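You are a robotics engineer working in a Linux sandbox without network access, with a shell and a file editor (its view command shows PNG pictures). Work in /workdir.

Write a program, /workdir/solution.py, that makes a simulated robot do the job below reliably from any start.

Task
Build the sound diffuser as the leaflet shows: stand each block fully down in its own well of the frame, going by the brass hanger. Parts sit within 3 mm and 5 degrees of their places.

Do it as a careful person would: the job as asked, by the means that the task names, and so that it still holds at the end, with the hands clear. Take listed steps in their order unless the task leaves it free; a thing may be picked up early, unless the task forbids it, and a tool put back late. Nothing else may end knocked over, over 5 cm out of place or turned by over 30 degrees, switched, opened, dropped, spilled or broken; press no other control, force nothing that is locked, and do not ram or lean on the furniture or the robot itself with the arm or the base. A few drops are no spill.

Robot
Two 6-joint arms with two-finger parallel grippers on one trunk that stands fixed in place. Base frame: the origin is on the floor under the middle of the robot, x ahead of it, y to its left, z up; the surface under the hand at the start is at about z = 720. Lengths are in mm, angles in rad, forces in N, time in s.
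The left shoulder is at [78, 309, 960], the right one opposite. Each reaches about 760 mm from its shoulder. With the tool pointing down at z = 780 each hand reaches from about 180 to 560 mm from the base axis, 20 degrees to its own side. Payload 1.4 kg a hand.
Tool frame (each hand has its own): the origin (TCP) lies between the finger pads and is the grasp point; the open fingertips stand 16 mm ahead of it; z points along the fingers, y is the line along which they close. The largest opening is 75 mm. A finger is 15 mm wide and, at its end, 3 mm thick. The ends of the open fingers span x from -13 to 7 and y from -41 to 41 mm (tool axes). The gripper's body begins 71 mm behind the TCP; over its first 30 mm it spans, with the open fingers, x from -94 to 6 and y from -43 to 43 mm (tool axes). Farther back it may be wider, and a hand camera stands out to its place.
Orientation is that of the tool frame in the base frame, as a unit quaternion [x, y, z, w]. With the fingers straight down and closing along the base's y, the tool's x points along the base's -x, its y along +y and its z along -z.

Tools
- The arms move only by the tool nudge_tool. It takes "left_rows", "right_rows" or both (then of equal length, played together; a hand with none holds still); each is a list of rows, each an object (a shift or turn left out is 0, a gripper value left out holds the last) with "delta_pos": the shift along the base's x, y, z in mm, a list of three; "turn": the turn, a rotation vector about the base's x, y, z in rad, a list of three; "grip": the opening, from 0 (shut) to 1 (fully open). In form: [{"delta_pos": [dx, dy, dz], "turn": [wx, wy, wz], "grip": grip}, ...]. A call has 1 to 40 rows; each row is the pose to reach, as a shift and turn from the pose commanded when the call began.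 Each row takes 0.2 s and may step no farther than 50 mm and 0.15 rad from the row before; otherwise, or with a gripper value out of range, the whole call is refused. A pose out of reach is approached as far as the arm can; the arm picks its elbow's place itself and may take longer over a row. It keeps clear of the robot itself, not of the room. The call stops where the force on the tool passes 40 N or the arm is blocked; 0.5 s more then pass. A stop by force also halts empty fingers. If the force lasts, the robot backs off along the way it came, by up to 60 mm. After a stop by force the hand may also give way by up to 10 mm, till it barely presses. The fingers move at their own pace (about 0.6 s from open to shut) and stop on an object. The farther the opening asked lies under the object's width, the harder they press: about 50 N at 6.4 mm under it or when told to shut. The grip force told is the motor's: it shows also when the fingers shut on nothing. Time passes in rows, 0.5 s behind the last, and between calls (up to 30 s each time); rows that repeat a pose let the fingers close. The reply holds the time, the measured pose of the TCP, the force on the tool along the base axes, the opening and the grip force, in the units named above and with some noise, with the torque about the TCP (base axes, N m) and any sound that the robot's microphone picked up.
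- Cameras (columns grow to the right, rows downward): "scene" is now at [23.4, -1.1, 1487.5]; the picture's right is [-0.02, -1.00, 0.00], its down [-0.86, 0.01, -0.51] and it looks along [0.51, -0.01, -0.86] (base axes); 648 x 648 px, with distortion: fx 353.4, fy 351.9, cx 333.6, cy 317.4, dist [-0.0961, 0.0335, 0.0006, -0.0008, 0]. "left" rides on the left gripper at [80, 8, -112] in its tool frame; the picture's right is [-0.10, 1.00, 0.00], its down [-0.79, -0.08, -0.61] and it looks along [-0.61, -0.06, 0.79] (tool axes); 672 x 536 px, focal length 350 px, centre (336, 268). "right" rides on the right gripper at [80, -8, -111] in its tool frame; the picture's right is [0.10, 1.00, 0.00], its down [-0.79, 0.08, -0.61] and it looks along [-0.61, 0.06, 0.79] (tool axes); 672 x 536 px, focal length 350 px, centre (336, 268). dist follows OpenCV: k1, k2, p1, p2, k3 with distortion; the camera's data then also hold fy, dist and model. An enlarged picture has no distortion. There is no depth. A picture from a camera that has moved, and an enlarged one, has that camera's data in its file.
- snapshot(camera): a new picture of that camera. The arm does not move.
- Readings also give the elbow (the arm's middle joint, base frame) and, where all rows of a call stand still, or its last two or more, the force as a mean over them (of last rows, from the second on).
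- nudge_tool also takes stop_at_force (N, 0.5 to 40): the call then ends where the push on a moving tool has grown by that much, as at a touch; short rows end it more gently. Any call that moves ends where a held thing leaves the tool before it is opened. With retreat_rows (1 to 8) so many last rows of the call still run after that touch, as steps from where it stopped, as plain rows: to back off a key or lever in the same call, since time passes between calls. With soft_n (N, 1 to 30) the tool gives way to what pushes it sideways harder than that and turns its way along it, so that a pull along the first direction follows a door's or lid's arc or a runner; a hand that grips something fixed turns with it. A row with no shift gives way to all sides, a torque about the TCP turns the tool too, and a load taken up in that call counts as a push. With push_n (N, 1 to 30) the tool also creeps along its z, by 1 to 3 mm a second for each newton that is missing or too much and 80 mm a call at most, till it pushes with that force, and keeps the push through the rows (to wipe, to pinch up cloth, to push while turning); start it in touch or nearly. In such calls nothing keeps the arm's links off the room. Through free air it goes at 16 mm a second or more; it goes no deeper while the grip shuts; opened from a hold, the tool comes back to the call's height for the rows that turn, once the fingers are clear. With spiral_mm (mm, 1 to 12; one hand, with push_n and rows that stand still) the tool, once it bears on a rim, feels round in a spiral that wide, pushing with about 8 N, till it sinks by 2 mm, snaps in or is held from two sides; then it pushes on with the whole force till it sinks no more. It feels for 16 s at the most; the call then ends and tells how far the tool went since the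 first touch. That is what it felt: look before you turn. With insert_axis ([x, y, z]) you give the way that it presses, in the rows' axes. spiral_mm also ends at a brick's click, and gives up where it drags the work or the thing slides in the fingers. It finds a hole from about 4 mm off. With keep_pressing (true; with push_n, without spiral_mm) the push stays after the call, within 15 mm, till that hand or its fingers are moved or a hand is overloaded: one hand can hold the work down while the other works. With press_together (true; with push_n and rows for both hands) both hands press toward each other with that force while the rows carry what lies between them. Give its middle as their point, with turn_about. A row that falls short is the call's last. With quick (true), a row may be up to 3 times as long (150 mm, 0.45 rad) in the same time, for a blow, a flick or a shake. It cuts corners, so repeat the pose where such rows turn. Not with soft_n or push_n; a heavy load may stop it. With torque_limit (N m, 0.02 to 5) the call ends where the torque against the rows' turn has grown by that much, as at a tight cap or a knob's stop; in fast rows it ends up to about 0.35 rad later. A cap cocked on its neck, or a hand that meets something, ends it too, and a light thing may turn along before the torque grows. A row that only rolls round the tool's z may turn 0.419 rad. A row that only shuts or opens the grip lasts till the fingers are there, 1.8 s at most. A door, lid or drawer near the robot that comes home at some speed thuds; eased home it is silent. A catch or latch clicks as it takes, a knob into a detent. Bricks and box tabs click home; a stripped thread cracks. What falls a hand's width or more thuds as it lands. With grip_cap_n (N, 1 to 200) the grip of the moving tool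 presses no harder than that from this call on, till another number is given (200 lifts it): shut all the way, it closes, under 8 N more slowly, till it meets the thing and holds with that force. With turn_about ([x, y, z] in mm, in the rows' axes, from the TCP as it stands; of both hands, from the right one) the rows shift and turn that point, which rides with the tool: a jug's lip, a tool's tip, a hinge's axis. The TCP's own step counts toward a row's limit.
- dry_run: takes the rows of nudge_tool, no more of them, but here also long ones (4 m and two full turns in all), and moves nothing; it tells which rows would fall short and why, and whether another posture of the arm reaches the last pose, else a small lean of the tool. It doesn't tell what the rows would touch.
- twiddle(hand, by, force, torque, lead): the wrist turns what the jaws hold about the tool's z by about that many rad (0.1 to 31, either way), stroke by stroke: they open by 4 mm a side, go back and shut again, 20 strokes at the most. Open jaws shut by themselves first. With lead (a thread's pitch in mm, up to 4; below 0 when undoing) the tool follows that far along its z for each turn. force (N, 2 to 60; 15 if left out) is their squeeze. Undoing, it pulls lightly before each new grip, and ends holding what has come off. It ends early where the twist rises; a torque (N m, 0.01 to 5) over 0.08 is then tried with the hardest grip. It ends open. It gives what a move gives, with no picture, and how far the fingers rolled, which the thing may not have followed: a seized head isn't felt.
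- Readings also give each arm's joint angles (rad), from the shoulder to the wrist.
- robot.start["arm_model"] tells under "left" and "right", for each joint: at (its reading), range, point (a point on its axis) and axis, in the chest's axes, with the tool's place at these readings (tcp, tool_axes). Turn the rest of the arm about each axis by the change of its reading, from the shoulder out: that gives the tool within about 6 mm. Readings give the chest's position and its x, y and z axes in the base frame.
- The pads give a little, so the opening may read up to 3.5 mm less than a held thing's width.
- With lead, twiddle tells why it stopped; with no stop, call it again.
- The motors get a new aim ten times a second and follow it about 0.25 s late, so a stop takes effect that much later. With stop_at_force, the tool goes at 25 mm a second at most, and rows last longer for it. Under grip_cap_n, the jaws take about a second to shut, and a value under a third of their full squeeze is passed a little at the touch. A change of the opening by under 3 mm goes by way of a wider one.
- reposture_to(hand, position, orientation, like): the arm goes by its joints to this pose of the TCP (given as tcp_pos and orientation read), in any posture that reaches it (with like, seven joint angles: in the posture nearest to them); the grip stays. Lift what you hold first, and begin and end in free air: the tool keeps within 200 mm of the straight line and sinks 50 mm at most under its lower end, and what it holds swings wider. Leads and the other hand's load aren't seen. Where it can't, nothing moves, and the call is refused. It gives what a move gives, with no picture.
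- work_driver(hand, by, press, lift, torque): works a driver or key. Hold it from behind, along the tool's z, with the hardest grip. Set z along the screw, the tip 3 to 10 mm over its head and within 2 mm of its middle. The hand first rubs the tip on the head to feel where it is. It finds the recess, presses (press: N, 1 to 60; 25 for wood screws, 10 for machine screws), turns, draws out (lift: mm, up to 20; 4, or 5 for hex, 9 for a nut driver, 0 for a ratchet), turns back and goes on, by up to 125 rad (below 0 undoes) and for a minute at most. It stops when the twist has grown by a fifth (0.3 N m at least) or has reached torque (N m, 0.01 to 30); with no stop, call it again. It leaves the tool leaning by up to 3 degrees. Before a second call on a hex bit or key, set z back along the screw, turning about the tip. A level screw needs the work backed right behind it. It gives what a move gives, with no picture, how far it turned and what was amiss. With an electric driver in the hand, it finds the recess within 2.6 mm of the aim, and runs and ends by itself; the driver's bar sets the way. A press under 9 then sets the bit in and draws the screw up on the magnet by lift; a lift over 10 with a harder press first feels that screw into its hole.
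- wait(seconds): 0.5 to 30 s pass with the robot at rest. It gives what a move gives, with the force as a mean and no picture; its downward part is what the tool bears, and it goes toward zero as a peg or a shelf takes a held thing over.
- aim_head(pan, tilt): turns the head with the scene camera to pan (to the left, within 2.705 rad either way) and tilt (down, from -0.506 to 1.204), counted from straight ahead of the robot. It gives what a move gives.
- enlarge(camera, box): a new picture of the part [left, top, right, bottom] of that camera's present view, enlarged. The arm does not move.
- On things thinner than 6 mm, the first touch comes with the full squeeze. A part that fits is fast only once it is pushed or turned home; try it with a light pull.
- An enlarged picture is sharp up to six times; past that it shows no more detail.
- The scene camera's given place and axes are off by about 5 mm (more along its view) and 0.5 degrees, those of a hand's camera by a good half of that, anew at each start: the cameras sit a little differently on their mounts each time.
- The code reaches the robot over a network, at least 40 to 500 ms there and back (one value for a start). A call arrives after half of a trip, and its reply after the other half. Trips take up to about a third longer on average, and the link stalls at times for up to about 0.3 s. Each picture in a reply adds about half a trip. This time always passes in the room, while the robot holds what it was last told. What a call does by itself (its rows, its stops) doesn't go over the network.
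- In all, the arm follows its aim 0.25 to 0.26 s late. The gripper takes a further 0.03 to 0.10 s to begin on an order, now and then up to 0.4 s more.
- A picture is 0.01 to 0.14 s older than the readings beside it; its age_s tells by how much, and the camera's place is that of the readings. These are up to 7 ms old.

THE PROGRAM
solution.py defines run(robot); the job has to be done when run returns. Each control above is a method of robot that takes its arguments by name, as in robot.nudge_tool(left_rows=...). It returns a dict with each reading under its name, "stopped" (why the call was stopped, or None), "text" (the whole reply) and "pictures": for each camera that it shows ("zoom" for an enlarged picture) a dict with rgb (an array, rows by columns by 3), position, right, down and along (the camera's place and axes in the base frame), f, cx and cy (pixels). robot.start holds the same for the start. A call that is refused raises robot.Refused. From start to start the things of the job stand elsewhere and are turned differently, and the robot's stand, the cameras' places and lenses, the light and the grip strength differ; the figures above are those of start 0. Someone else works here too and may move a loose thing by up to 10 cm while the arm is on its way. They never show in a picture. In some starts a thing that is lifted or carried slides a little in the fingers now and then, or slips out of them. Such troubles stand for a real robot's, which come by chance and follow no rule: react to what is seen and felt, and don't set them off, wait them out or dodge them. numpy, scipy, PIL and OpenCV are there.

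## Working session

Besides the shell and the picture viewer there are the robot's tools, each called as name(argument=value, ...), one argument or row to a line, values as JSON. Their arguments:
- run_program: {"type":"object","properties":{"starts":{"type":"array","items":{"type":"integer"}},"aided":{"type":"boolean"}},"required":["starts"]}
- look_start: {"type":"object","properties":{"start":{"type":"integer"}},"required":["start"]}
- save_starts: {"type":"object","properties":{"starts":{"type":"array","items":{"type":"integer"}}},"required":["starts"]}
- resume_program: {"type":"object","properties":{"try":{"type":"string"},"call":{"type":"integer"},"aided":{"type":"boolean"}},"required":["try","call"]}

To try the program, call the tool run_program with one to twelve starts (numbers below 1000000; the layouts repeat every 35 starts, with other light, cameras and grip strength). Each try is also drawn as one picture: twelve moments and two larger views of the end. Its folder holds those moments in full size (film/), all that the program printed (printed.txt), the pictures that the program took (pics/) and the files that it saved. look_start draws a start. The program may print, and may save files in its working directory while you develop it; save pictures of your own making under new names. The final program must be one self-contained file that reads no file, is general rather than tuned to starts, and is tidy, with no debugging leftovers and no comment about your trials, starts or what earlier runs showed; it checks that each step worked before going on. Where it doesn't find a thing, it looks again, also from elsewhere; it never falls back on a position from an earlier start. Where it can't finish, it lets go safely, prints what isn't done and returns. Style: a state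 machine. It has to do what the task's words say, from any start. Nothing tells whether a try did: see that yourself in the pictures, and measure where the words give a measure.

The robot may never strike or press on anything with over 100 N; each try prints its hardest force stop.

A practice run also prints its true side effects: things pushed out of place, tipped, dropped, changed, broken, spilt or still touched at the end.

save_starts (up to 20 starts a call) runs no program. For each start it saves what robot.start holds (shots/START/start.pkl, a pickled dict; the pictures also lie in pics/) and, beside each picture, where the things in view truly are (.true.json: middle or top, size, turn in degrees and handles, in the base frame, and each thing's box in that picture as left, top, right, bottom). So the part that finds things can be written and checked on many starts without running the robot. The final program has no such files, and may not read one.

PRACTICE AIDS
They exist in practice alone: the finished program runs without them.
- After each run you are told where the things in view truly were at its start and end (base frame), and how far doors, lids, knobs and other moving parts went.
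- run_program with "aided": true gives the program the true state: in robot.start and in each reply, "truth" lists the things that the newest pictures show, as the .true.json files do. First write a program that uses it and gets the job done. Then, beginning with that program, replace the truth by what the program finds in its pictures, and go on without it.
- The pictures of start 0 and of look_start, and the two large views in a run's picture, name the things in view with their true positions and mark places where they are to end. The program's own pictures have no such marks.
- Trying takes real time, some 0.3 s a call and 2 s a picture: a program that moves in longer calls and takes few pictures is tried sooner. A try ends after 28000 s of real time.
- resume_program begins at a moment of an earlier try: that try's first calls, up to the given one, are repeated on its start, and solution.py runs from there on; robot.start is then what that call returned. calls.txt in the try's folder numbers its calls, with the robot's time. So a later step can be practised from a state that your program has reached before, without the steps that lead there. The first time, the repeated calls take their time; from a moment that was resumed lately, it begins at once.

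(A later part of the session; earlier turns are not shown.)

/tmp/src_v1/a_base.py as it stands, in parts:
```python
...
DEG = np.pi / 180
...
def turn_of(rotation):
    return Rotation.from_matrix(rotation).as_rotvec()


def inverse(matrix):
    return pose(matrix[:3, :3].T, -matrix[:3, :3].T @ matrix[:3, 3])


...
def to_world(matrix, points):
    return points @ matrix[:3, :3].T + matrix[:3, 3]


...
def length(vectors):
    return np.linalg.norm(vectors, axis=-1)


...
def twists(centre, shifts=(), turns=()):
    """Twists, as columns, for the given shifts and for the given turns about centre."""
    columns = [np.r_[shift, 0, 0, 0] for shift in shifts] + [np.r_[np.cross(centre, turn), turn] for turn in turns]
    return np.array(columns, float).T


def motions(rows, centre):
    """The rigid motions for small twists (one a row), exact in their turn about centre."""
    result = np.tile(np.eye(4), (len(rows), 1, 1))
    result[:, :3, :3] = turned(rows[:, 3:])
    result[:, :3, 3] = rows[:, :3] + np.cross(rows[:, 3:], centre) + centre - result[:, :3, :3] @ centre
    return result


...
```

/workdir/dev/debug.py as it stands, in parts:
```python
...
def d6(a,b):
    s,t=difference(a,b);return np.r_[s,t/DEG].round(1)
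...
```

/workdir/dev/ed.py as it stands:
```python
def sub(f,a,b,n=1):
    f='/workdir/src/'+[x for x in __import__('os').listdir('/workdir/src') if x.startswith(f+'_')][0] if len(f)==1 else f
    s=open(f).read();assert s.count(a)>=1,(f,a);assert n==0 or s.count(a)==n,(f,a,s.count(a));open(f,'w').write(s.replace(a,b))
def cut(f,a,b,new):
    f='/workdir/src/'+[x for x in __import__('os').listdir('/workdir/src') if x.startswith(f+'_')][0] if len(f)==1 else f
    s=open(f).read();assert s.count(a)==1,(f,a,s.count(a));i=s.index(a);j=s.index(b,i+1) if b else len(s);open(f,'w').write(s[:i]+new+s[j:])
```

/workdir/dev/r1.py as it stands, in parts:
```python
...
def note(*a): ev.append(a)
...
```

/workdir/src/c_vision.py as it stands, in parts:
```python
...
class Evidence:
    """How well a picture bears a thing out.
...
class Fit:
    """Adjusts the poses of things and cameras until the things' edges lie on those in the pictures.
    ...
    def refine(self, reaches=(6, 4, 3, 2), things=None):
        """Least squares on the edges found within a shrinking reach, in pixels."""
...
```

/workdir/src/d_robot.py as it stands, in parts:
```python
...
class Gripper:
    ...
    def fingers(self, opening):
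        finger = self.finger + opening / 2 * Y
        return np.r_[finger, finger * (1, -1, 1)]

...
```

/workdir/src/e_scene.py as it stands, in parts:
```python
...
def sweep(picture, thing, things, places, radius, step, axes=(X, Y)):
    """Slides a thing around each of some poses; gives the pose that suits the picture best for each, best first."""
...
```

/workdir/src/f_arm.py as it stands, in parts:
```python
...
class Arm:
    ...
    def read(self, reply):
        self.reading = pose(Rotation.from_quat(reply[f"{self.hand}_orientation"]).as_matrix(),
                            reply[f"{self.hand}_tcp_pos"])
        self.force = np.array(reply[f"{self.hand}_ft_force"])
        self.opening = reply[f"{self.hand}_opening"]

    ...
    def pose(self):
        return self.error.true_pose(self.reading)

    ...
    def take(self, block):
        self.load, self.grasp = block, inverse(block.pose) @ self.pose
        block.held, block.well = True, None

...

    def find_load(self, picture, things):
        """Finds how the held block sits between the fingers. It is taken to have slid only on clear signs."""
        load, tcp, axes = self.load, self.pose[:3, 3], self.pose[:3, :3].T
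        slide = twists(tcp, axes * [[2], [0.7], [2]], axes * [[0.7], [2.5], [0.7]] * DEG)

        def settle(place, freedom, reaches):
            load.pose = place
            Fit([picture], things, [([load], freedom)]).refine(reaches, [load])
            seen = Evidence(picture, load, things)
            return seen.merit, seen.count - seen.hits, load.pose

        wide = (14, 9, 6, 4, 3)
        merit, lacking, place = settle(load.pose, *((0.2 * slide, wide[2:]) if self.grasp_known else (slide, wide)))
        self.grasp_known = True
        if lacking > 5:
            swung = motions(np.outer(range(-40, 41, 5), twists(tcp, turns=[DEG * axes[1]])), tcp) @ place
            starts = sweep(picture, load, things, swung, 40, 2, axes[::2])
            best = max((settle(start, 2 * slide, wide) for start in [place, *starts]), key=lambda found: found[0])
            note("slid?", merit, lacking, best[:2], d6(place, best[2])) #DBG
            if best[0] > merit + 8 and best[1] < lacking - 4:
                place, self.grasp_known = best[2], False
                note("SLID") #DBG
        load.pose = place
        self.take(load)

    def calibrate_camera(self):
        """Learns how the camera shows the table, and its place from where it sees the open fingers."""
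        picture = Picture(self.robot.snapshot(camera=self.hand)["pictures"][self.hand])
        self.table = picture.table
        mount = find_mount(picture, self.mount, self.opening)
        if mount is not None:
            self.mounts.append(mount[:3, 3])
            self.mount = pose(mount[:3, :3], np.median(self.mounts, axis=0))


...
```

```bash
cd /workdir && cat dev/debug.py dev/rep.py dev/r1.py dev/ed.py dev/build.py dev/par.sh dev/both.sh dev/t8.py dev/t11.py dev/util.py dev/ins.py dev/raw.py dev/sh.py; ls runs; ls shots; df -h /workdir | tail -1
```

```text
import pickle,time,zlib
np.set_printoptions(precision=2,suppress=True,linewidth=170)
def draw(pic,things,k=1):
    im=cv2.resize((pic.rgb*(0.6+0.4*pic.clear[...,None])).clip(0,255).astype('uint8'),None,fx=k,fy=k,interpolation=cv2.INTER_CUBIC)
    for t in things:
        o=in_view(pic,t,things);o=o[o.kinds!=FACE]
        if not len(o):continue
        al=1.0+np.where(o.kinds==CREASE,1.4,0.5)*pic.scale(o.points)
        off,st=find_edges(pic,t.colour,o,max(3,round(al.max())))
        for p,a,b,c in zip(pic.project(o.points),off,st,al):
            cv2.circle(im,tuple((((p+.5)*k-.5)*16).astype(int)),20,(0,255,0) if b>.12 and abs(a)<c else (255,0,255),-1,cv2.LINE_AA,4)
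    return im
_N=[0];_LAST={}
def show(name,pic,things):
    f='d%03d_%s.jpg'%(_N[0],name);cv2.imwrite(f,draw(pic,things)[...,::-1],[1,88]);return f
def d6(a,b):
    s,t=difference(a,b);return np.r_[s,t/DEG].round(1)
_LOG=open('log.txt','w');_T=[0.];_REC=open('rec.pkl','wb')
def note(*a):
    f=lambda x:'%.2f'%x if isinstance(x,(float,np.floating)) else '['+' '.join('%.1f'%v for v in x.ravel())+']' if isinstance(x,np.ndarray) else str(tuple(int(v) for v in x)) if isinstance(x,tuple) else str(x)
    print('%4.0f'%_T[0],*map(f,a),file=_LOG,flush=True)
def desc(t):
    g=t.grasp;return '%s %s->%s (l%d d%.1f x%.1f dr%d c%.1f)'%(t.arm.hand,t.block.colour,t.well or t.target[:3,3].round(),round(np.arcsin(-g[2,0])/DEG),t.block.half[2]-g[2,3],g[0,3],t.drop,t.cost)
def note_state(job,state): note('==',state.name,'#%d'%_LAST.get('calls',0));_LAST['state']=state.name
def note_move(arm,reply,commands):
    _T[0]=reply['time_s']
    pickle.dump(dict(kind='move',hand=arm.hand,t=_T[0],state=_LAST.get('state'),start=arm.command,command=commands[-1],n=len(commands),reading=arm.reading,force=arm.force,opening=arm.opening,grip=reply[arm.hand+'_grasp_force'],stopped=reply['stopped']),_REC)
    if reply['stopped']: note('STOP',arm.hand,len(commands),reply['stopped'][:90],arm.force,arm.opening)
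    x=[l for l in reply['text'].splitlines() if not l.startswith(('left','right','chest','head','time_s','stopped'))]
    if x: note('TEXT',str(x)[:200])
def _things(scene): return [(t.colour,t.pose.copy(),getattr(t,'well',None),getattr(t,'held',False)) for t in scene.things]
def note_before(arm,scene,subject,picture):
    _N[0]+=1
    _LAST['rec']=dict(kind='look' if arm else 'survey',n=_N[0],state=_LAST.get('state'),t=_T[0],before=_things(scene),cam0=picture.pose,f=picture.focal,middle=picture.middle,table=picture.table,truth=_LAST.get('truth'),
        jpg=cv2.imencode('.jpg',_LAST['rgb'] if arm else picture.rgb.clip(0,255).astype('uint8'),[1,97,cv2.IMWRITE_JPEG_SAMPLING_FACTOR,cv2.IMWRITE_JPEG_SAMPLING_FACTOR_444])[1],clear=cv2.imencode('.png',picture.clear.astype('uint8'))[1])
    if arm: _LAST['rec'].update(hand=arm.hand,reading=arm.reading,mean=arm.error.mean,cov=arm.error.covariance.astype('f8'),mount=arm.mount,opening=arm.opening,grasp=arm.grasp,known=arm.grasp_known,subject=scene.things.index(subject),tool0=arm.pose)
def _truth(t):
    c=[x for x in _LAST.get('truth') or [] if x['name']==('diffuser frame' if t.colour=='wood' else t.colour+' diffuser block')]
    if not c: return None
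    x=min(c,key=lambda x:length(x['centre']-t.centre));p=np.array(x['centre'],float)
    if t.colour=='wood': p=p+14*turned((x['yaw']+90)*DEG*Z)@X
    return p,x['tilt']
def note_look(arm,scene,subject,picture,fit,seen):
    name=show('look',picture,scene.things)[:4];r=_LAST['rec'];r.update(after=_things(scene),cam=picture.pose,tool=arm.pose);pickle.dump(r,_REC);_REC.flush()
    p=arm.load.foot() if arm.load else arm.pose[:3,3]
    ex=['in',p-to_world(r['tool0']@inverse(arm.pose),p)]
    tf=_truth(scene.frame)
    if tf: _LAST['off']=scene.frame.centre-tf[0]
    if arm.load:
        b=arm.load;foot=to_local(scene.frame.pose,b.foot());w=np.round(foot[:2]/WELL_PITCH)
        ex+=['G',np.r_[arm.grasp[:3,3],np.arcsin(-arm.grasp[2,0])/DEG]]
        if np.abs(w).max()<2: ex+=['foot',(b.foot()-scene.frame.mouth(w)[:3,3]),'rot',min((turn_of(b.pose[:3,:3]@(scene.frame.pose@q)[:3,:3].T)/DEG for q in SYMMETRIES),key=length),'Fz%d'%arm.force[2]]
    b=arm.load or subject;tb=_truth(b)
    if tb and b is not scene.frame: ex+=['ERR',b.centre-tb[0]-_LAST.get('off',0),'t%d'%tb[1]]
    note(name,'s%.1f'%length(fit.state[:6]),' '.join('%s%s%d'%('*'*(t is subject or t is arm.load),t.colour[:2],100*e.share) for t,e in seen.items() if e.count>=15),*ex)
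def note_survey(job,picture):
    sc=job.scene;r=_LAST['rec'];r.update(after=_things(sc),cam=picture.pose);pickle.dump(r,_REC);_REC.flush()
    note(show('survey',picture,sc.things)[:4],job.unknown(),sc.frame and sc.frame.centre,len(job.bare_spots),' '.join('%s%d'%(t.colour[:2],100*Evidence(picture,t,sc.things).share)+('w' if getattr(t,'well',0) else '') for t in sc.things))
class _Spy:
    def __init__(s,robot): s._r=robot;s.start=robot.start;s.Refused=robot.Refused
    def __getattr__(s,name):
        def call(**k):
            r=getattr(s._r,name)(**k);_LAST['calls']=_LAST.get('calls',0)+1
            if r.get('pictures'): _LAST['truth']=r.get('truth');_LAST['rgb']=np.asarray(list(r['pictures'].values())[0]['rgb'],'uint8')
            return r
        return call
def run(robot): Job(_Spy(robot)).run()
exec(open('/workdir/dev/util.py').read())
note_before=note
START=pickle.load(open('/workdir/shots/1/start.pkl','rb'))
def records(run):
    f=open(f'/workdir/runs/{run}/rec.pkl','rb')
    while True:
        try: yield pickle.load(f)
        except Exception: return
def pic_of(r):
    cam=r['cam0'];d=dict(rgb=cv2.imdecode(r['jpg'],1),right=cam[:3,0],down=cam[:3,1],along=cam[:3,2],position=cam[:3,3],f=r['f'],cx=r['middle'][0]+.5,cy=r['middle'][1]+.5,clear=cv2.imdecode(r['clear'],0).astype('f4'))
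    p=Picture(d,r['table'])
    if r['kind']=='survey': p.rgb=d['rgb'].astype('f4')
    return p
def scene_of(lst):
    sc=Scene()
    for c,p,w,h in lst:
        if c=='wood': sc.frame=Frame(p)
        else: b=Block(c,p);b.well,b.held=w,h;sc.blocks.append(b)
    return sc
class _R: start=START
def arm_of(r,sc):
    a=Arm(_R,r['hand']);a.reading=a.command=r['reading'];a.error.mean,a.error.covariance=r['mean'],r['cov'];a.mount,a.opening,a.grasp,a.grasp_known,a.table=r['mount'],r['opening'],r['grasp'],r['known'],r['table']
    a.load=next((b for b in sc.blocks if b.held),None)
    def picture(points=None):
        p=pic_of(r);p.pose=a.pose@a.mount;return p
    a.picture=picture
    return a
def G(g): return np.r_[g[:3,3],np.arcsin(-g[2,0])/DEG].round(1)
exec(open('/workdir/dev/rep.py').read())
ev=[]
def note(*a): ev.append(a)
for run in sys.argv[1:]:
    state=None;n=0;tr=0;drift=[]
    for r in records(run):
        if r['kind']!='look' or not any(t[3] for t in r['before']): continue
        sc=scene_of(r['after']);a=arm_of(r,sc);p=pic_of(r);p.pose=r['cam']
        a.error.true_pose=lambda x,t=r['tool']:t
        if r['state']=='GRASP': first=None
        else: a.grasp,a.grasp_known=state
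        a.load.pose=a.pose@inverse(a.grasp);g0=a.grasp;ev.clear()
        a.find_load(p,sc.things);state=a.grasp,a.grasp_known;n+=1;tr+=bool(ev)
        if first is None or not a.grasp_known: first=a.grasp
        drift.append(G(a.grasp)-G(first))
        e=Evidence(p,a.load,sc.things)
        if not a.grasp_known or e.share<0.6: print('  ',run,r['n'],r['state'],a.load.colour,'SLID'*(not a.grasp_known),G(g0),G(a.grasp),'%.2f'%e.share,ev and np.r_[ev[0][1:3],ev[0][3]].round(0))
    print(run,n,'searches',tr,'drift',np.abs(drift).max(0) if drift else '')
def sub(f,a,b,n=1):
    f='/workdir/src/'+[x for x in __import__('os').listdir('/workdir/src') if x.startswith(f+'_')][0] if len(f)==1 else f
    s=open(f).read();assert s.count(a)>=1,(f,a);assert n==0 or s.count(a)==n,(f,a,s.count(a));open(f,'w').write(s.replace(a,b))
def cut(f,a,b,new):
    f='/workdir/src/'+[x for x in __import__('os').listdir('/workdir/src') if x.startswith(f+'_')][0] if len(f)==1 else f
    s=open(f).read();assert s.count(a)==1,(f,a,s.count(a));i=s.index(a);j=s.index(b,i+1) if b else len(s);open(f,'w').write(s[:i]+new+s[j:])
import glob,sys,re
# usage: build.py [final | experiment.py]
parts=[open(f).read() for f in sorted(glob.glob('/workdir/src/[a-z]_*.py'))]
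s=''.join(parts)
if sys.argv[1:]==['final']: s=''.join(l for l in s.splitlines(True) if '#DBG' not in l)
else:
    s+=open('/workdir/dev/debug.py').read()
    for f in sys.argv[1:]: s+=open(f).read()
open('/workdir/solution.py','w').write(s);compile(s,'solution.py','exec');print(len(s.splitlines()),'lines')
export OMP_NUM_THREADS=1 OPENBLAS_NUM_THREADS=1; s=$1; shift; printf '%s\n' "$@" | xargs -P2 -n1 python3 $s
export OMP_NUM_THREADS=1 OPENBLAS_NUM_THREADS=1; (python3 $1 0 1 2 3 4 5 6 7 8 9 > /tmp/a.txt 2>&1 &  python3 $1 10 11 12 13 14 15 16 17 18 19 > /tmp/b.txt 2>&1; wait); tail -n 12 /tmp/a.txt; grep -q Traceback /tmp/a.txt || tail -n 12 /tmp/b.txt
exec(open('/workdir/dev/util.py').read())
ims=[]
for s in [int(a) for a in sys.argv[1:]] or S:
    d=pickle.load(open(f'runs/005_start{s}/log.pkl','rb'));t0=time.time()
    th=from_truth(d['truth']);p=Picture(joined(d['tiles'],950));t1=time.time()
    sc=Scene();ok=sc.find_frame(p);t2=time.time()
    sc.find_blocks(p);t3=time.time()
    plan=read_plan(p);plan2=read_plan(Picture(d['leaf'],p.table))
    fm=lambda q:q and ''.join(q[w][0] if q[w]!='brown' else 'n' for w in WELLS[::-1])
    print(s,ok,'%.1f %.1f %.1f'%(t1-t0,t2-t1,t3-t2),sc.missing(),fm(plan),int(p.table[1]),'maxerr',max(int(min(length(t.centre-u.centre) for u in th if u.colour==t.colour)) for t in sc.things),'minshare %.2f'%min(Evidence(p,t,sc.things).share for t in sc.things),'maxtilt',max(int(t.tilt()/DEG) for t in sc.blocks))
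    ims.append(draw(p,sc.things))
sheet(ims[:6],2,900)
exec(open('/workdir/dev/util.py').read())
import json
class R: pass
def load(s):
    r=R();r.start=pickle.load(open(f'/workdir/shots/{s}/start.pkl','rb'))
    if s in S: tr=pickle.load(open(f'/workdir/runs/005_start{s}/log.pkl','rb'))['truth']
    else:
        tr={}
        for f in glob.glob(f'/workdir/shots/{s}/pics/*.true.json'):
            for t in json.load(open(f))['things']: tr[t['name'],tuple(t['centre'])]=t
        tr=list(tr.values())
    th=from_truth(tr);sc=Scene();sc.frame=next((t for t in th if t.colour=='wood'),None);sc.blocks=[t for t in th if t.colour!='wood']
    return [Arm(r,h) for h in SIDE],sc
PLAN={(-1, -1): 'brown', (-1, 0): 'red', (-1, 1): 'yellow', (0, -1): 'yellow', (0, 0): 'blue', (0, 1): 'brown', (1, -1): 'blue', (1, 0): 'yellow', (1, 1): 'red'}
bare=grid(spaced(290,390,10),spaced(-450,450,10),[TABLE_Z])
def desc(t):
    g=t.grasp;return '%s%s(l%d d%d x%d dr%d c%.1f)'%(t.arm.hand[0].upper(),'' if t.well else '>',round(np.arcsin(-g[2,0])/DEG),t.block.half[2]-g[2,3],g[0,3],t.drop,t.cost)
if __name__=='__main__':
  for s in [int(a) for a in sys.argv[1:]]:
    arms,sc=load(s);t0=time.time();out=[]
    if not sc.frame or len(sc.blocks)<9: print(s,'incomplete');continue
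    for col in BLOCK_HEIGHT:
        for it in range(8):
            wells=[w for w in WELLS if PLAN[w]==col and not sc.block_in(w)]
            if not wells:break
            w=max(wells,key=lambda w:sc.frame.mouth(w)[0,3])
            t=cheapest(Planner(arms,sc,b,bare).to_well(w) for b in sc.loose if b.colour==col)
            if not t: 
                out.append(col+' FAIL');b=[b for b in sc.loose if b.colour==col][0];b.pose=sc.frame.seat(w,col);b.well=w;continue
            out.append(col[:2]+desc(t));t.block.pose=t.target;t.block.well=t.well
    print(s,'%.0fs'%(time.time()-t0),' '.join(out),flush=True)
import glob,pickle,time,sys
for f in sorted(glob.glob('/workdir/src/[a-y]_*.py')): exec(compile(open(f).read(),f,'exec'))
np.set_printoptions(precision=2,suppress=True,linewidth=170)
S=[0,1,2,3,4,7,9,10,13,14,17,19]
def from_truth(tr):
    out=[]
    for t in tr:
        if 'diffuser block' in t['name']: out.append(Block(t['name'].split()[0],pose(turned(Z*t['yaw']*DEG),t['centre'])))
        elif 'frame' in t['name']: out.append(Frame(pose(turned(Z*(t['yaw']+90)*DEG),t['centre'])@pose(position=14*X)))
    return out
def draw(pic,things,k=1):
    im=cv2.resize((pic.rgb*(0.6+0.4*pic.clear[...,None])).clip(0,255).astype('uint8'),None,fx=k,fy=k,interpolation=cv2.INTER_CUBIC)
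    for t in things:
        o=in_view(pic,t,things);o=o[o.kinds!=FACE]
        if not len(o):continue
        off,st=find_edges(pic,t.colour,o,3)
        for p,a,b in zip(pic.project(o.points),off,st):
            cv2.circle(im,tuple((((p+.5)*k-.5)*16).astype(int)),16,(0,255,0) if b>.12 and abs(a)<1.5 else (255,0,255),-1,cv2.LINE_AA,4)
    return im
def sheet(ims,n,w=None,path='/tmp/g.png'):
    if w: ims=[cv2.resize(i,(w,i.shape[0]*w//i.shape[1]),interpolation=cv2.INTER_AREA) for i in ims]
    H=max(i.shape[0] for i in ims);W=max(i.shape[1] for i in ims)
    ims=[np.pad(i,((0,H-i.shape[0]),(0,W-i.shape[1]),(0,0))) for i in ims]
    while len(ims)%n: ims.append(ims[0]*0)
    cv2.imwrite(path,np.vstack([np.hstack(ims[i:i+n]) for i in range(0,len(ims),n)])[...,::-1])
def note(*a): pass
note_move=note_look=note
def d6(a,b):
    s,t=difference(a,b);return np.r_[s,t/DEG].round(1)
import re,sys
for run in sys.argv[1:]:
    st=None;out=[]
    for l in open(f'/workdir/runs/{run}/log.txt'):
        m=re.search(r'== (\w+)',l)
        if m:
            if st=='INSERT': print(run[4:],cur,' '.join(out),'=>',m[1][:3]);out=[]
            st=m[1]
        m=re.search(r'carry (\w)\w+ (\w\w)\w*->(\(.*?\)) \((l-?\d+) (d-?\d+).*?(dr\d+)',l)
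        if m: cur=' '.join(m.groups()).replace(', ',',')
        m=re.search(r'foot \[(\S+) (\S+) (\S+)\].*Fz(-?\d+)',l)
        if st=='INSERT' and m: out.append('%.0f,%.0f@%.0f'%tuple(map(float,m.groups()[:3]))+('F'+m[4])*(int(m[4])>5))
        if st=='INSERT' and 'STOP' in l: out.append('STOP')
        if st=='INSERT' and 'SLID' in l: out.append('SLID')
# raw.py ncols width run:n ...   raw recorded pictures
exec(open('/workdir/dev/rep.py').read())
ims=[]
for a in sys.argv[3:]:
    run,ns=a.split(':');ns=[int(x) for x in ns.split(',')]
    for r in records(run):
        if r['kind']!='move' and r['n'] in ns:
            im=cv2.imdecode(r['jpg'],1);cv2.putText(im,'%s %d'%(run[9:],r['n']),(4,22),0,.8,(0,255,255),2);ims.append(im)
sheet(ims,int(sys.argv[1]),int(sys.argv[2]))
import sys,glob,cv2,numpy as np
n,w=int(sys.argv[1]),int(sys.argv[2]);F=[f for a in sys.argv[3:] for f in sorted(glob.glob(a))];ims=[]
for f in F:
    i=cv2.imread(f);i=cv2.resize(i,(w,i.shape[0]*w//i.shape[1]),interpolation=cv2.INTER_AREA);cv2.putText(i,f.split('start')[-1],(3,14),0,.5,(255,255,0),1,cv2.LINE_AA);ims.append(i)
H=max(i.shape[0] for i in ims);ims=[np.pad(i,((0,H-i.shape[0]),(0,0),(0,0))) for i in ims]
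while len(ims)%n: ims.append(ims[0]*0)
cv2.imwrite('/tmp/g.png',np.vstack([np.hstack(ims[i:i+n]) for i in range(0,len(ims),n)]))
002_start0
003_start0
004_start0
005_start0
005_start1
005_start10
005_start13
005_start14
005_start17
005_start19
005_start2
005_start3
005_start4
005_start7
005_start9
006_start0
007_start0
007_start1
007_start3
008_start0
008_start3
009_start0
009_start1
010_start0
010_start1
011_start0
011_start1
011_start13
011_start14
011_start17
011_start18
011_start2
011_start3
011_start4
011_start5
011_start7
011_start9
0
1
10
11
12
13
14
15
16
17
18
19
2
3
4
5
6
7
8
9
/dev/vda        252G  4.0G   78G   5% /
```

```bash
cd /workdir && ls runs/011_start17 | head -30; python3 dev/sh.py 2 900 runs/011_start17/d001_survey.jpg runs/011_start14/d001_survey.jpg runs/011_start3/d001_survey.jpg runs/011_start18/d001_survey.jpg
```

```text
calls.txt
d001_survey.jpg
d002_look.jpg
d003_look.jpg
d004_look.jpg
d005_look.jpg
d006_look.jpg
d007_look.jpg
d008_look.jpg
d009_look.jpg
d010_look.jpg
d011_look.jpg
d012_look.jpg
d013_look.jpg
d014_look.jpg
d015_look.jpg
d016_survey.jpg
film
film.png
log.txt
pics
printed.txt
rec.pkl
solution.py
```

View /tmp/g.png

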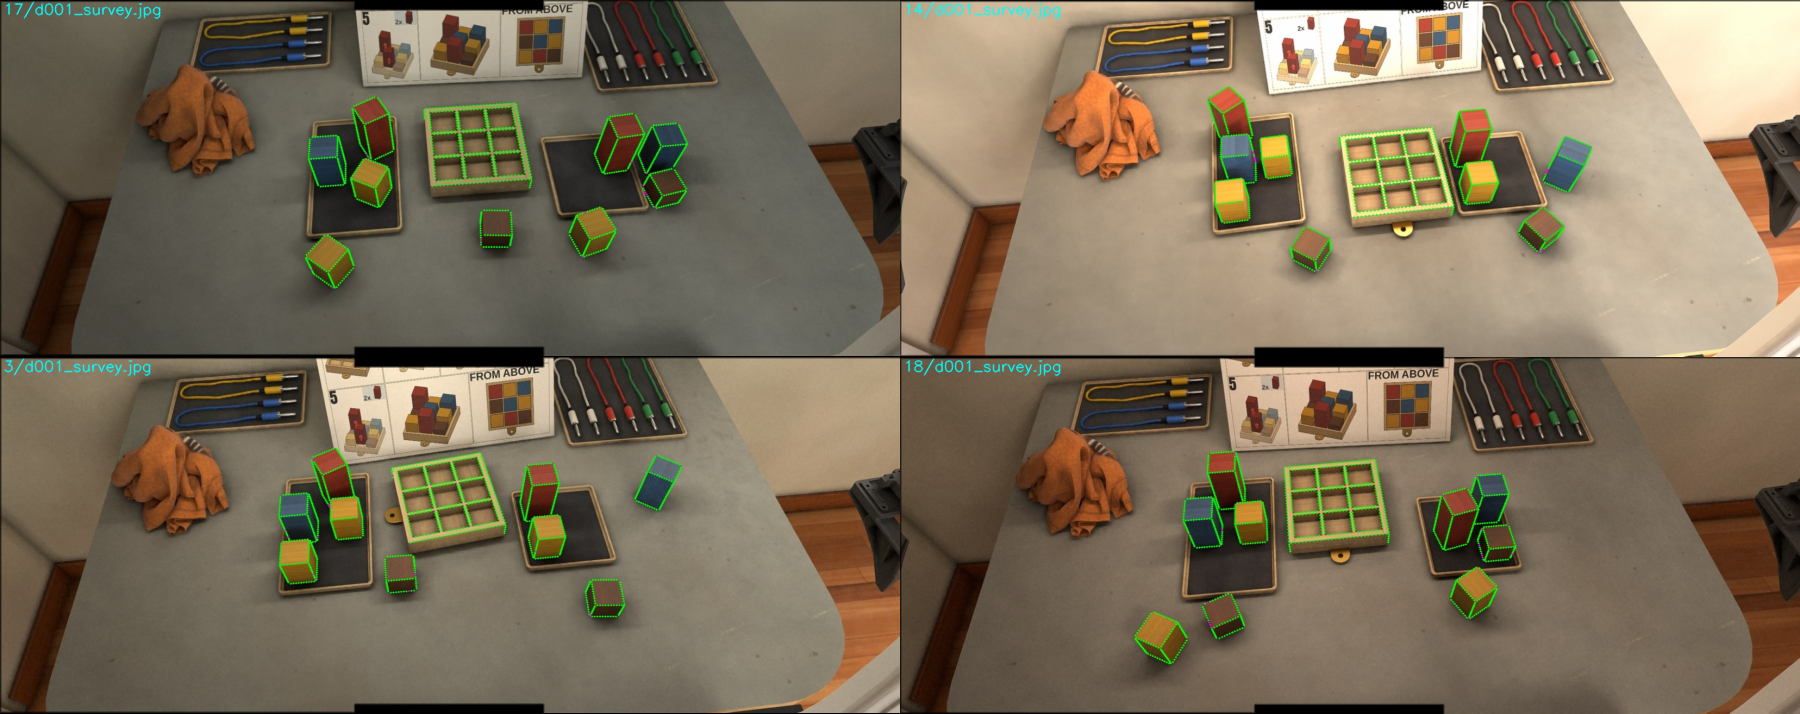

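```bash
cd /workdir && python3 - <<'E'
exec(open('dev/ed.py').read())
cut('f','    def find_load(','    def calibrate_camera','''    def find_load(self, picture, things):
        """Finds how the held block sits between the fingers. It is taken to have slid only on clear signs."""
        load, before, tcp, axes = self.load, self.load.pose, self.pose[:3, 3], self.pose[:3, :3].T
        slide = twists(tcp, axes * [[2], [0.7], [2]], axes * [[0.7], [2.5], [0.7]] * DEG)

        def settle(place, freedom, reaches):
            load.pose = place
            Fit([picture], things, [([load], freedom)]).refine(reaches, [load])
            seen, move = Evidence(picture, load, things), load.pose @ inverse(before)
            far = length(to_world(move, tcp) - tcp) / 10 + length(turn_of(move[:3, :3])) / (3 * DEG)
            return seen.merit - far, seen.count - seen.hits, load.pose

        wide = (14, 9, 6, 4, 3)
        merit, lacking, place = settle(before, *((0.2 * slide, wide[2:]) if self.grasp_known else (slide, wide)))
        self.grasp_known = True
        if lacking > 5:
            swung = motions(np.outer(range(-40, 41, 5), twists(tcp, turns=[DEG * axes[1]])), tcp) @ place
            starts = sweep(picture, load, things, swung, 40, 2, axes[::2])
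            best = max((settle(start, 1.5 * slide, wide) for start in [place, *starts]), key=lambda found: found[0])
            note("slid?", merit, lacking, best[:2], d6(place, best[2])) #DBG
            if best[0] > merit + 6 and best[1] < lacking - 4:
                place, self.grasp_known = best[2], False
                note("SLID") #DBG
        load.pose = place
        self.take(load)

''')
E
time bash dev/par.sh dev/r1.py 011_start2 011_start3 011_start7 011_start9 011_start13 011_start5 011_start18 011_start0 011_start1 011_start4 011_start14
```

```text
   011_start3 61 CARRY yellow SLID [ 0.3  0.  11.4 20.6] [ 2.8  0.3 32.4  7.2] 0.67 [-5. 31. 35. 10.]
   011_start3 100 GRASP yellow SLID [-7.  -0.  10.2 50.1] [-6.   0.4  8.6 43.1] 0.92 [16.  7. 37.  0.]
011_start3 84 searches 4 drift [0.6 0.4 0.5 1.5]
   011_start2 8 CARRY brown SLID [-0.9 -0.3 11.6 14. ] [ 1.  -0.2 24.4  9.9] 1.00 [-6. 29. 49.  0.]
   011_start2 55 INSERT yellow SLID [-1.4 -0.1  9.2 30.5] [-1.3 -0.1 13.3 26.6] 1.00 [-4. 23. 43.  0.]
   011_start2 58 INSERT yellow SLID [-1.3 -0.1 13.2 26.7] [ 1.7 -0.2 12.  21.3] 0.70 [26. 10. 35.  4.]
   011_start2 61 CARRY yellow SLID [ 1.1 -0.3 12.5 22. ] [-1.4 -0.1 15.6 22.5] 0.90 [15. 18. 47.  0.]
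   011_start2 65 INSERT yellow SLID [-1.6 -0.1 15.5 23.3] [-1.9 -0.2 17.3 21.1] 0.98 [18. 14. 48.  0.]
   011_start2 93 CARRY blue SLID [-0.1 -0.3 31.9 15.8] [ 0.7 -0.2 35.1 13.4] 0.97 [41. 12. 57.  2.]
   011_start2 132 INSERT red SLID [  2.9  -0.1  45.1 -61.9] [ -0.4  -0.5  61.6 -25.4] 0.99 [49.  6. 56.  1.]
011_start2 97 searches 11 drift [0.9 0.2 0.5 2. ]
   011_start7 49 CARRY yellow SLID [0.3 0.1 8.3 9.2] [ 0.2  0.3 34.9  4.1] 0.82 [-8. 29. 39. 11.]
   011_start7 69 GRASP yellow SLID [ 9.6  0.  24.9 40.3] [ 5.5  0.7 38.4 40.3] 1.00 [24.  8. 38.  0.]
   011_start7 153 INSERT red SLID [-1.  -0.1 27.1 50.6] [-6.4 -0.1 26.6 60.1] 1.00 [30. 10. 44.  0.]
011_start7 102 searches 3 drift [0.7 0.4 0.2 0.7]
   011_start13 36 INSERT yellow SLID [ 0.5 -0.1 10.  33.2] [ 1.5 -0.   9.1 39.8] 0.97 [ 1. 14. 24.  1.]
011_start13 32 searches 1 drift [1.5 0.1 1.4 4.5]
   011_start9 30 CARRY yellow SLID [ 0.4 -0.  11.5 39.6] [ 1.6  0.1 16.9 34.6] 1.00 [-8. 27. 46.  0.]
   011_start9 35 CARRY yellow SLID [ 1.6 -0.  17.  34.1] [ 3.3  0.  23.4 23.9] 1.00 [ 6. 19. 50.  0.]
   011_start9 46 CARRY yellow SLID [ 0.8 -0.  10.4 33.9] [-0.2 -0.1 15.1 29. ] 1.00 [-9. 26. 44.  0.]
   011_start9 57 CARRY yellow SLID [ 1.  -0.2 10.6 34.1] [ 0.8 -0.  12.4 30.9] 0.98 [24.  9. 41.  1.]
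   011_start9 64 CARRY yellow SLID [ 0.2 -0.  10.2 38. ] [ 1.5 -0.  11.8 35.9] 1.00 [24. 10. 44.  0.]
   011_start9 90 CARRY yellow SLID [ 0.2 -0.1  9.8 34.2] [15.9 -0.3 40.1 26.2] 1.00 [-28.  36.  66.   0.]
   011_start9 103 CARRY yellow SLID [ 0.3 -0.  10.8 34.1] [ 0.2  0.  15.  23.8] 0.96 [20. 11. 39.  2.]
   011_start9 127 INSERT yellow  [-0.4 -0.1  9.4 49.2] [-0.4 -0.1  9.4 49.2] 0.38 []
   011_start9 133 CARRY yellow SLID [-9.  -0.1  8.5 54.3] [-16.1   0.2  12.7  72.6] 0.87 [-9. 19. 28.  7.]
   011_start9 135 INSERT yellow SLID [-14.7   0.4  13.3  71.9] [-8.5 -0.3 11.8 44.2] 0.93 [11. 11. 24.  3.]
   011_start9 140 INSERT yellow SLID [-8.1 -0.2 12.5 45.6] [-6.5 -0.1 12.  44.7] 0.98 [22.  9. 36.  1.]
011_start9 93 searches 13 drift [1.4 0.2 1.6 2.4]
011_start18 62 searches 1 drift [0.6 0.2 0.8 0.4]
011_start5 172 searches 4 drift [0.4 0.1 0.4 0.9]
   011_start0 86 INSERT yellow SLID [ 1.5  0.  10.1 28.6] [ 0.8  0.   9.7 31.1] 0.97 [25. 10. 31.  1.]
011_start0 89 searches 3 drift [0.5 0.2 0.6 0.7]
011_start4 70 searches 0 drift [0.4 0.2 0.7 0.6]
011_start1 86 searches 1 drift [0.5 0.2 0.3 0.4]
   011_start14 22 INSERT brown SLID [-1.1 -0.2 12.3  5.2] [ 0.7 -0.  10.1  2.7] 1.00 [33. 10. 44.  0.]
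   011_start14 52 INSERT yellow  [-0.2 -0.2  8.9 50. ] [-0.2 -0.2  9.  50. ] 0.47 []
011_start14 31 searches 2 drift [0.4 0.1 0.9 1.4]
real	1m32.248s
user	2m47.863s
sys	0m4.305s
```

```bash
cd /workdir && grep -n -E "d12[7-9]|d13[0-6]" runs/011_start2/log.txt | cut -c1-220; python3 dev/sh.py 3 600 runs/011_start2/d13[0-3]_look.jpg runs/011_start9/d13[35]_look.jpg
```

```text
304: 561 d127 s0.7 *wo97 br96 ye100 ye80 bl97 re95 bl92 *re90 in [0.1 0.2 0.5] G [3.0 -0.2 45.3 -61.9] ERR [1.4 0.9 -0.1] t73
305: 562 d128 s0.2 *wo100 br100 ye100 ye72 bl99 re96 bl82 *re87 in [0.0 -0.1 -0.1] G [3.0 -0.2 45.3 -61.9] ERR [1.4 0.9 0.4] t73
306: 564 d129 s0.6 *wo97 br100 ye100 ye71 bl98 re98 bl85 *re83 in [-0.0 -0.0 -0.4] G [3.0 -0.2 45.2 -62.0] ERR [0.9 0.4 0.2] t71
307: 566 d130 s0.5 *wo93 br98 ye100 ye100 ye80 bl96 re96 bl94 *re83 in [0.0 0.0 -0.2] G [3.0 -0.2 45.1 -62.0] ERR [0.8 1.0 0.2] t71
308: 568 d131 s2.2 *wo93 br96 ye96 ye100 ye95 bl98 re97 bl95 *re81 in [0.5 0.2 1.3] G [3.0 -0.2 45.1 -61.9] ERR [1.8 0.4 -0.6] t71
309: 570 d132 s2.9 *wo95 br94 ye97 ye100 ye93 bl98 re98 bl95 *re81 in [-0.8 -0.4 -1.5] G [2.9 -0.2 45.0 -61.9] ERR [-0.1 0.6 0.3] t70
310: 571 d133 s0.8 *wo96 br100 ye96 ye100 ye94 br97 bl98 re98 bl93 *re84 in [0.5 0.1 0.1] G [2.9 -0.2 45.0 -61.8] ERR [0.7 0.1 0.5] t69
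311: 573 d134 s1.2 *wo93 br94 ye96 ye100 ye90 br94 bl100 re98 bl94 *re84 in [-0.2 -0.0 0.6] G [2.9 -0.2 45.0 -61.8] ERR [1.3 0.3 0.1] t69
312: 575 d135 s2.0 *wo100 br98 ye95 ye100 ye95 br94 bl98 re97 bl94 *re86 in [1.0 0.6 1.0] G [2.9 -0.2 45.0 -61.8] ERR [-1.3 -0.4 -3.0] t69
313: 577 d136 s2.5 *wo98 br100 ye96 ye100 ye96 br96 bl96 re92 bl94 *re85 in [-0.8 -0.6 -1.2] G [2.9 -0.2 45.1 -61.7] ERR [0.9 0.1 0.9] t67
```

View /tmp/g.png

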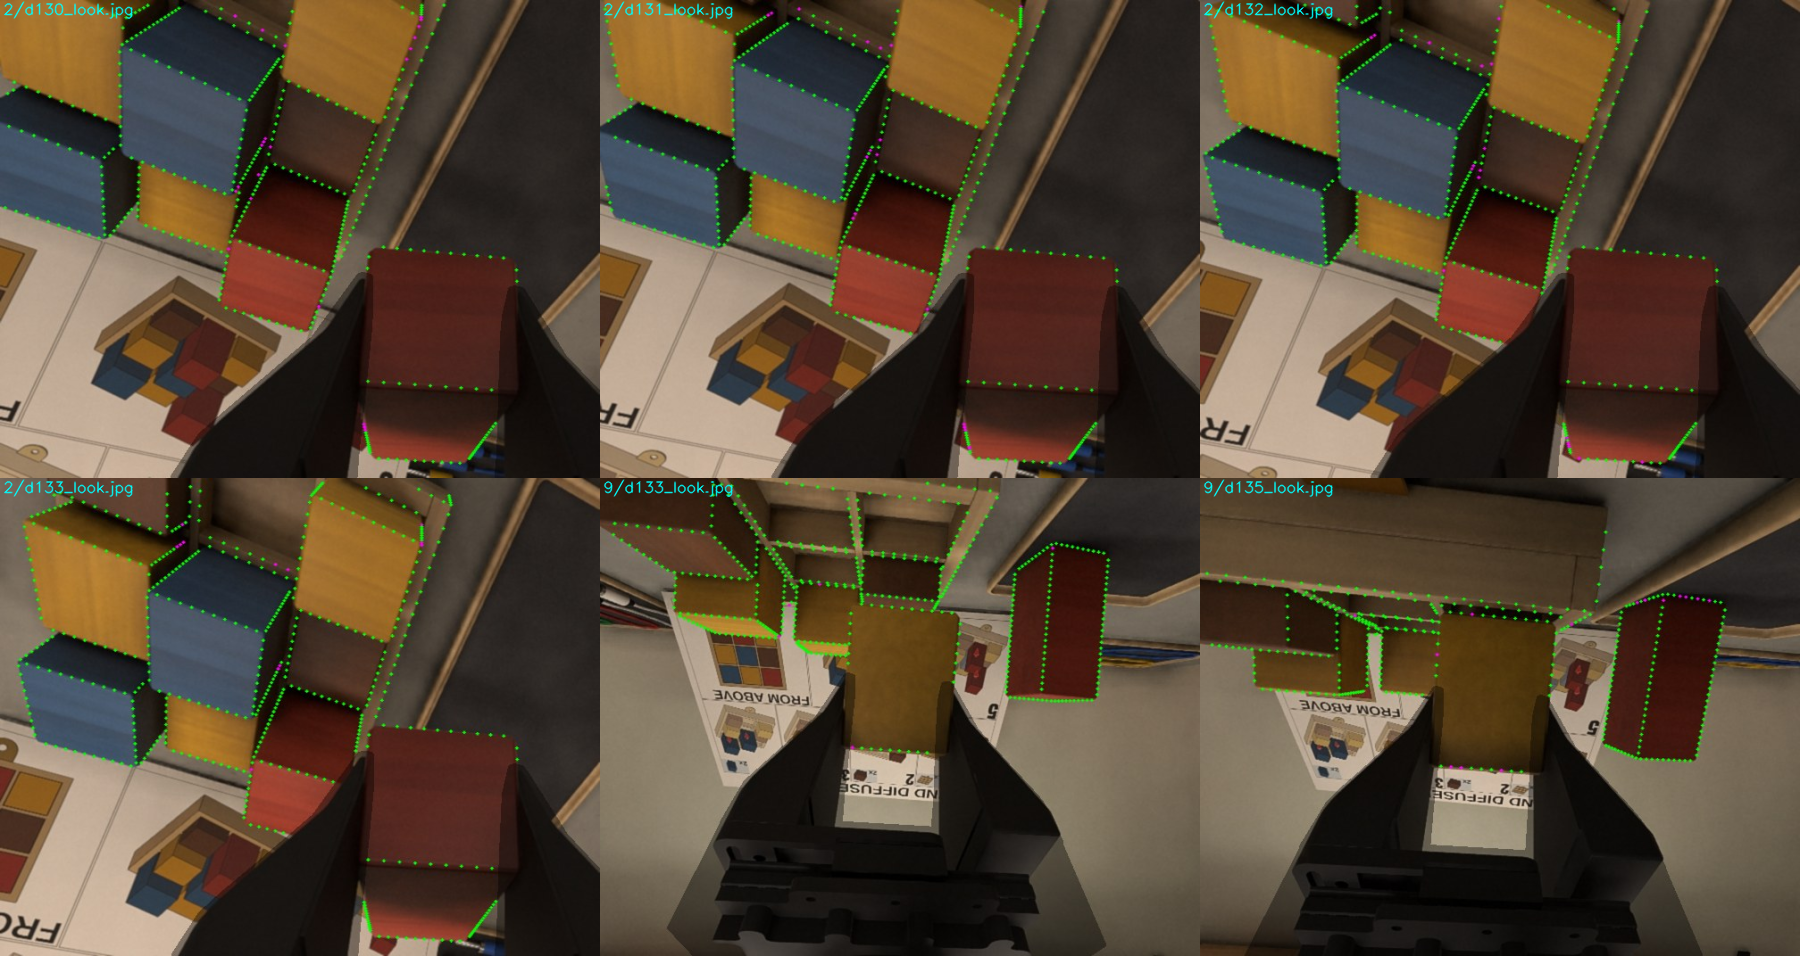

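```bash
cd /workdir && python3 - <<'E'
exec(open('dev/ed.py').read())
sub('f','return seen.merit - far, seen.count - seen.hits, load.pose','return seen.merit - far, seen.count - seen.hits + far / 2, load.pose')
cut('f','            best = max((settle(start, 1.5','        load.pose = place\n        self.take','''            found = [settle(start, 1.5 * slide, wide) for start in [place, *starts]]
            better = [entry for entry in found if entry[0] > merit + 6 and entry[1] < lacking - 4]
            note("slid?", merit, lacking, max(better or found, key=lambda entry: entry[0])[:2]) #DBG
            if better:
                place, self.grasp_known = max(better, key=lambda entry: entry[0])[2], False
                note("SLID", d6(before, place)) #DBG
''')
E
time bash dev/par.sh dev/r1.py 011_start2 011_start3 011_start7 011_start9 011_start13 | cut -c1-150
```

```text
   011_start3 61 CARRY yellow SLID [ 0.3  0.  11.4 20.6] [ 2.8  0.3 32.4  7.2] 0.67 [-5. 31. 35. 13.]
   011_start3 100 GRASP yellow SLID [-7.  -0.  10.2 50.1] [-6.   0.4  8.6 43.1] 0.92 [16.  7. 37.  1.]
011_start3 84 searches 6 drift [0.6 0.4 0.5 1.5]
   011_start2 8 CARRY brown SLID [-0.9 -0.3 11.6 14. ] [ 1.  -0.2 24.4  9.9] 1.00 [-6. 29. 49.  1.]
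   011_start2 55 INSERT yellow SLID [-1.4 -0.1  9.2 30.5] [-1.3 -0.1 13.3 26.6] 1.00 [-4. 23. 43.  1.]
   011_start2 58 INSERT yellow SLID [-1.3 -0.1 13.2 26.7] [ 1.7 -0.2 12.  21.3] 0.70 [26. 10. 35.  5.]
   011_start2 61 CARRY yellow SLID [ 1.1 -0.3 12.5 22. ] [-1.4 -0.1 15.6 22.5] 0.90 [15. 18. 47.  0.]
   011_start2 65 INSERT yellow SLID [-1.6 -0.1 15.5 23.3] [-1.9 -0.2 17.3 21.1] 0.98 [18. 14. 48.  0.]
   011_start2 93 CARRY blue SLID [-0.1 -0.3 31.9 15.8] [ 0.7 -0.2 35.1 13.4] 0.97 [41. 12. 57.  3.]
   011_start2 139 CARRY red SLID [  2.8  -0.2  45.1 -61.7] [  2.4  -0.4  45.5 -57.2] 1.00 [-3. 34. 62.  1.]
011_start2 97 searches 13 drift [0.9 0.2 0.5 2. ]
   011_start7 49 CARRY yellow SLID [0.3 0.1 8.3 9.2] [ 0.2  0.3 34.9  4.1] 0.82 [-8. 29. 39. 13.]
   011_start7 69 GRASP yellow SLID [ 9.6  0.  24.9 40.3] [ 5.5  0.7 38.4 40.3] 1.00 [24.  8. 38.  1.]
   011_start7 153 INSERT red SLID [-1.  -0.1 27.1 50.6] [-6.4 -0.1 26.6 60.1] 1.00 [30. 10. 44.  2.]
011_start7 102 searches 5 drift [0.7 0.4 0.2 0.7]
   011_start13 36 INSERT yellow SLID [ 0.5 -0.1 10.  33.2] [ 1.5 -0.   9.1 39.8] 0.97 [ 1. 14. 24.  2.]
011_start13 32 searches 1 drift [1.5 0.1 1.4 4.5]
   011_start9 30 CARRY yellow SLID [ 0.4 -0.  11.5 39.6] [ 1.6  0.1 16.9 34.6] 1.00 [-8. 27. 46.  1.]
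   011_start9 35 CARRY yellow SLID [ 1.6 -0.  17.  34.1] [ 3.3  0.  23.4 23.9] 1.00 [ 6. 19. 50.  2.]
   011_start9 46 CARRY yellow SLID [ 0.8 -0.  10.4 33.9] [-0.2 -0.1 15.1 29. ] 1.00 [-9. 26. 44.  1.]
   011_start9 57 CARRY yellow SLID [ 1.  -0.2 10.6 34.1] [ 0.8 -0.  12.4 30.9] 0.98 [24.  9. 41.  2.]
   011_start9 64 CARRY yellow SLID [ 0.2 -0.  10.2 38. ] [ 1.5 -0.  11.8 35.9] 1.00 [24. 10. 44.  0.]
   011_start9 90 CARRY yellow SLID [ 0.2 -0.1  9.8 34.2] [15.9 -0.3 40.1 26.2] 1.00 [-28.  36.  66.   3.]
   011_start9 103 CARRY yellow SLID [ 0.3 -0.  10.8 34.1] [ 0.2  0.  15.  23.8] 0.96 [20. 11. 39.  4.]
   011_start9 127 INSERT yellow  [-0.4 -0.1  9.4 49.2] [-0.4 -0.1  9.4 49.2] 0.38 [-2.  5. 24.  3.]
   011_start9 133 CARRY yellow SLID [-9.  -0.1  8.5 54.3] [-16.1   0.2  12.7  72.6] 0.87 [-9. 19. 28. 10.]
   011_start9 135 INSERT yellow SLID [-14.7   0.4  13.3  71.9] [-11.2  -0.2  13.1  52.9] 0.91 [11. 11. 18.  6.]
011_start9 93 searches 13 drift [1.4 0.2 1.6 2.4]
real	0m39.352s
user	1m10.509s
sys	0m1.723s
```

```bash
cd /workdir && grep -v TEXT runs/011_start17/log.txt | cut -c1-200 | head -50; grep -v TEXT runs/011_start14/log.txt | cut -c1-200 | sed -n '1,12p;130,150p'
```

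```text
   0 == CLEAR #2
   5 == SURVEY #4
   5 found yellow [390.4 133.7 752.7] 0.00 None 0.93
   5 found brown [425.8 -120.1 743.8] 0.00 None 0.94
   5 found yellow [399.8 -264.3 753.1] 0.00 None 0.94
   5 found yellow [522.2 69.3 756.4] 0.00 None 0.96
   5 found blue [566.5 139.1 765.1] 0.00 None 0.97
   5 found brown [473.1 -406.2 742.4] 0.00 None 0.89
   5 found red [617.2 61.6 776.4] 0.00 None 0.96
   5 found red [544.9 -340.3 776.3] 0.00 None 0.97
   5 found blue [538.1 -416.7 762.1] 0.00 None 0.95
   5 head [0.0 0.0 -3.7 -0.2 0.0 -0.0]
   5 hanger [0.0 0.0 0.0 0.0]
   5 d001 ['hanger'] [585.4 -111.0 738.0] 1098 wo100 ye98 br98 ye98 ye100 bl100 br94 re98 re99 bl98
   5 == SEARCH #7
  16 d002 s1.4 *wo99 br99 ye96 ye97 bl96 br97 re100 re94 bl98 in [-9.2 1.7 4.9]
  20 d003 s2.5 *wo99 ye96 br98 ye100 re100 re100 in [2.2 -3.0 -2.0]
  24 d004 s1.5 *wo100 ye94 br98 ye95 ye100 bl100 re92 in [0.5 -0.5 -2.0]
  33 d005 s0.8 *wo98 ye92 br97 ye93 re84 re99 in [-0.9 -0.8 -0.9]
  33 hanger [0.0 0.0 0.0 0.0]
  37 d006 s0.8 *wo100 ye95 br100 ye100 bl100 re100 in [-0.1 1.1 -0.3]
  37 hanger [0.0 0.0 0.0 0.0]
  40 d007 s1.0 *wo100 br98 ye72 br98 re100 bl94 in [0.4 -0.6 -0.1]
  40 hanger [0.0 0.0 0.0 0.0]
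  43 d008 s0.4 *wo100 ye83 in [-0.4 0.5 -0.4]
  43 hanger [0.0 0.0 0.0 0.0]
  50 d009 s1.5 *wo99 ye91 br97 ye93 ye98 bl99 br66 re97 re95 bl86 in [-3.6 3.8 2.5]
  55 d010 s1.9 *wo100 br97 ye95 ye97 bl98 re98 in [0.3 1.4 -1.6]
  59 d011 s1.0 *wo100 ye96 br97 ye84 ye100 bl100 br44 re96 re99 bl95 in [0.1 -0.3 -1.0]
  68 d012 s1.3 *wo99 ye50 br100 ye100 ye98 bl97 re98 re100 in [-0.2 0.9 0.0]
  68 hanger [0.0 0.0 0.0 0.0]
  73 d013 s1.3 *wo98 ye93 br100 ye96 ye96 bl98 br100 re96 bl100 in [1.0 -0.0 -0.3]
  73 hanger [0.0 0.0 0.0 0.0]
  79 d014 s0.7 ye87 ye78 bl97 re100 in [-0.1 0.3 1.0]
  79 hanger [0.0 0.0 0.0 0.0]
  85 d015 s0.6 *wo96 ye100 br97 ye84 ye98 bl98 re97 in [-0.7 0.8 -0.3]
  85 hanger [0.0 0.0 0.0 0.0]
  85 == CLEAR #49
  89 == SURVEY #50
  89 hanger [0.0 0.0 0.0 0.0]
  89 d016 ['hanger'] [585.4 -111.0 738.0] 1097 wo100 ye97 br98 ye97 ye100 bl98 br94 re98 re99 bl98
  89 == CHOOSE #53
  89 == GIVE_UP #53
   0 == CLEAR #2
   7 == SURVEY #4
   7 found brown [406.0 14.4 739.7] 0.00 None 0.94
   7 found yellow [498.7 134.3 749.8] 0.00 None 0.95
   7 found brown [404.2 -346.2 739.8] 0.00 None 0.93
   7 found yellow [494.2 -264.9 750.0] 0.00 None 0.96
   7 found yellow [578.8 62.4 750.1] 0.00 None 0.95
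   7 found blue [570.4 123.0 761.4] 0.00 None 0.91
   7 found red [569.0 -263.9 770.4] 0.00 None 0.97
   7 found blue [509.0 -415.3 759.4] 0.00 None 0.88
   7 found red [652.4 136.2 770.5] 0.00 None 0.95
   7 head [-0.0 0.0 6.8 -0.0 -0.2 0.0]
 246 release 0.47 [-1.5 -1.5 2.6]
 251 d053 s1.3 wo100 br92 *ye96 ye78 re98 br100 in [-0.7 -0.2 -1.5] ERR [0.5 0.3 0.0] t0
 251 == CLEAR #144
 256 == SURVEY #145
 256 d054 [] [537.5 -133.1 738.0] 1362 wo95 br87w ye95w ye90w ye100 bl97 re99 bl96 re99 br98w
 256 == CHOOSE #148
 256 plan left yellow->(-1, 1) (l50 d5.0 x9.0 dr0 c10.5)
 256 == CALIBRATE #148
 264 d055 s2.4 *wo96 ye95 bl100 bl95 re97 br83 in [2.9 6.8 -2.9]
 268 d056 s2.4 *wo95 br97 ye100 ye100 ye97 bl99 br89 in [2.1 1.7 -1.5]
 274 d057 s1.3 *wo96 br94 ye100 ye100 bl100 bl93 br97 in [1.1 0.8 -0.2]
 280 == CHOOSE #159
 280 plan left yellow->(-1, 1) (l50 d5.0 x9.0 dr0 c10.3)
 280 == APPROACH #159
 287 d058 s1.7 wo99 br95 ye57 ye93 *ye79 bl100 re81 bl95 re100 br93 in [0.3 3.3 1.3] ERR [-1.0 1.6 0.1] t0
 291 d059 s0.8 wo100 br100 ye65 bl97 re100 bl95 re12 br85 in [0.8 0.9 0.2] ERR [-0.9 1.7 0.1] t0
 291 == CLEAR #164
 297 == SURVEY #165
 297 d060 [] [537.5 -133.1 738.0] 1362 wo95 br87w ye95w ye90w ye100 bl97 re98 bl96 re99 br100w
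 297 == CHOOSE #168
 297 plan left yellow->(-1, 1) (l50 d5.0 x9.0 dr0 c9.8)
```

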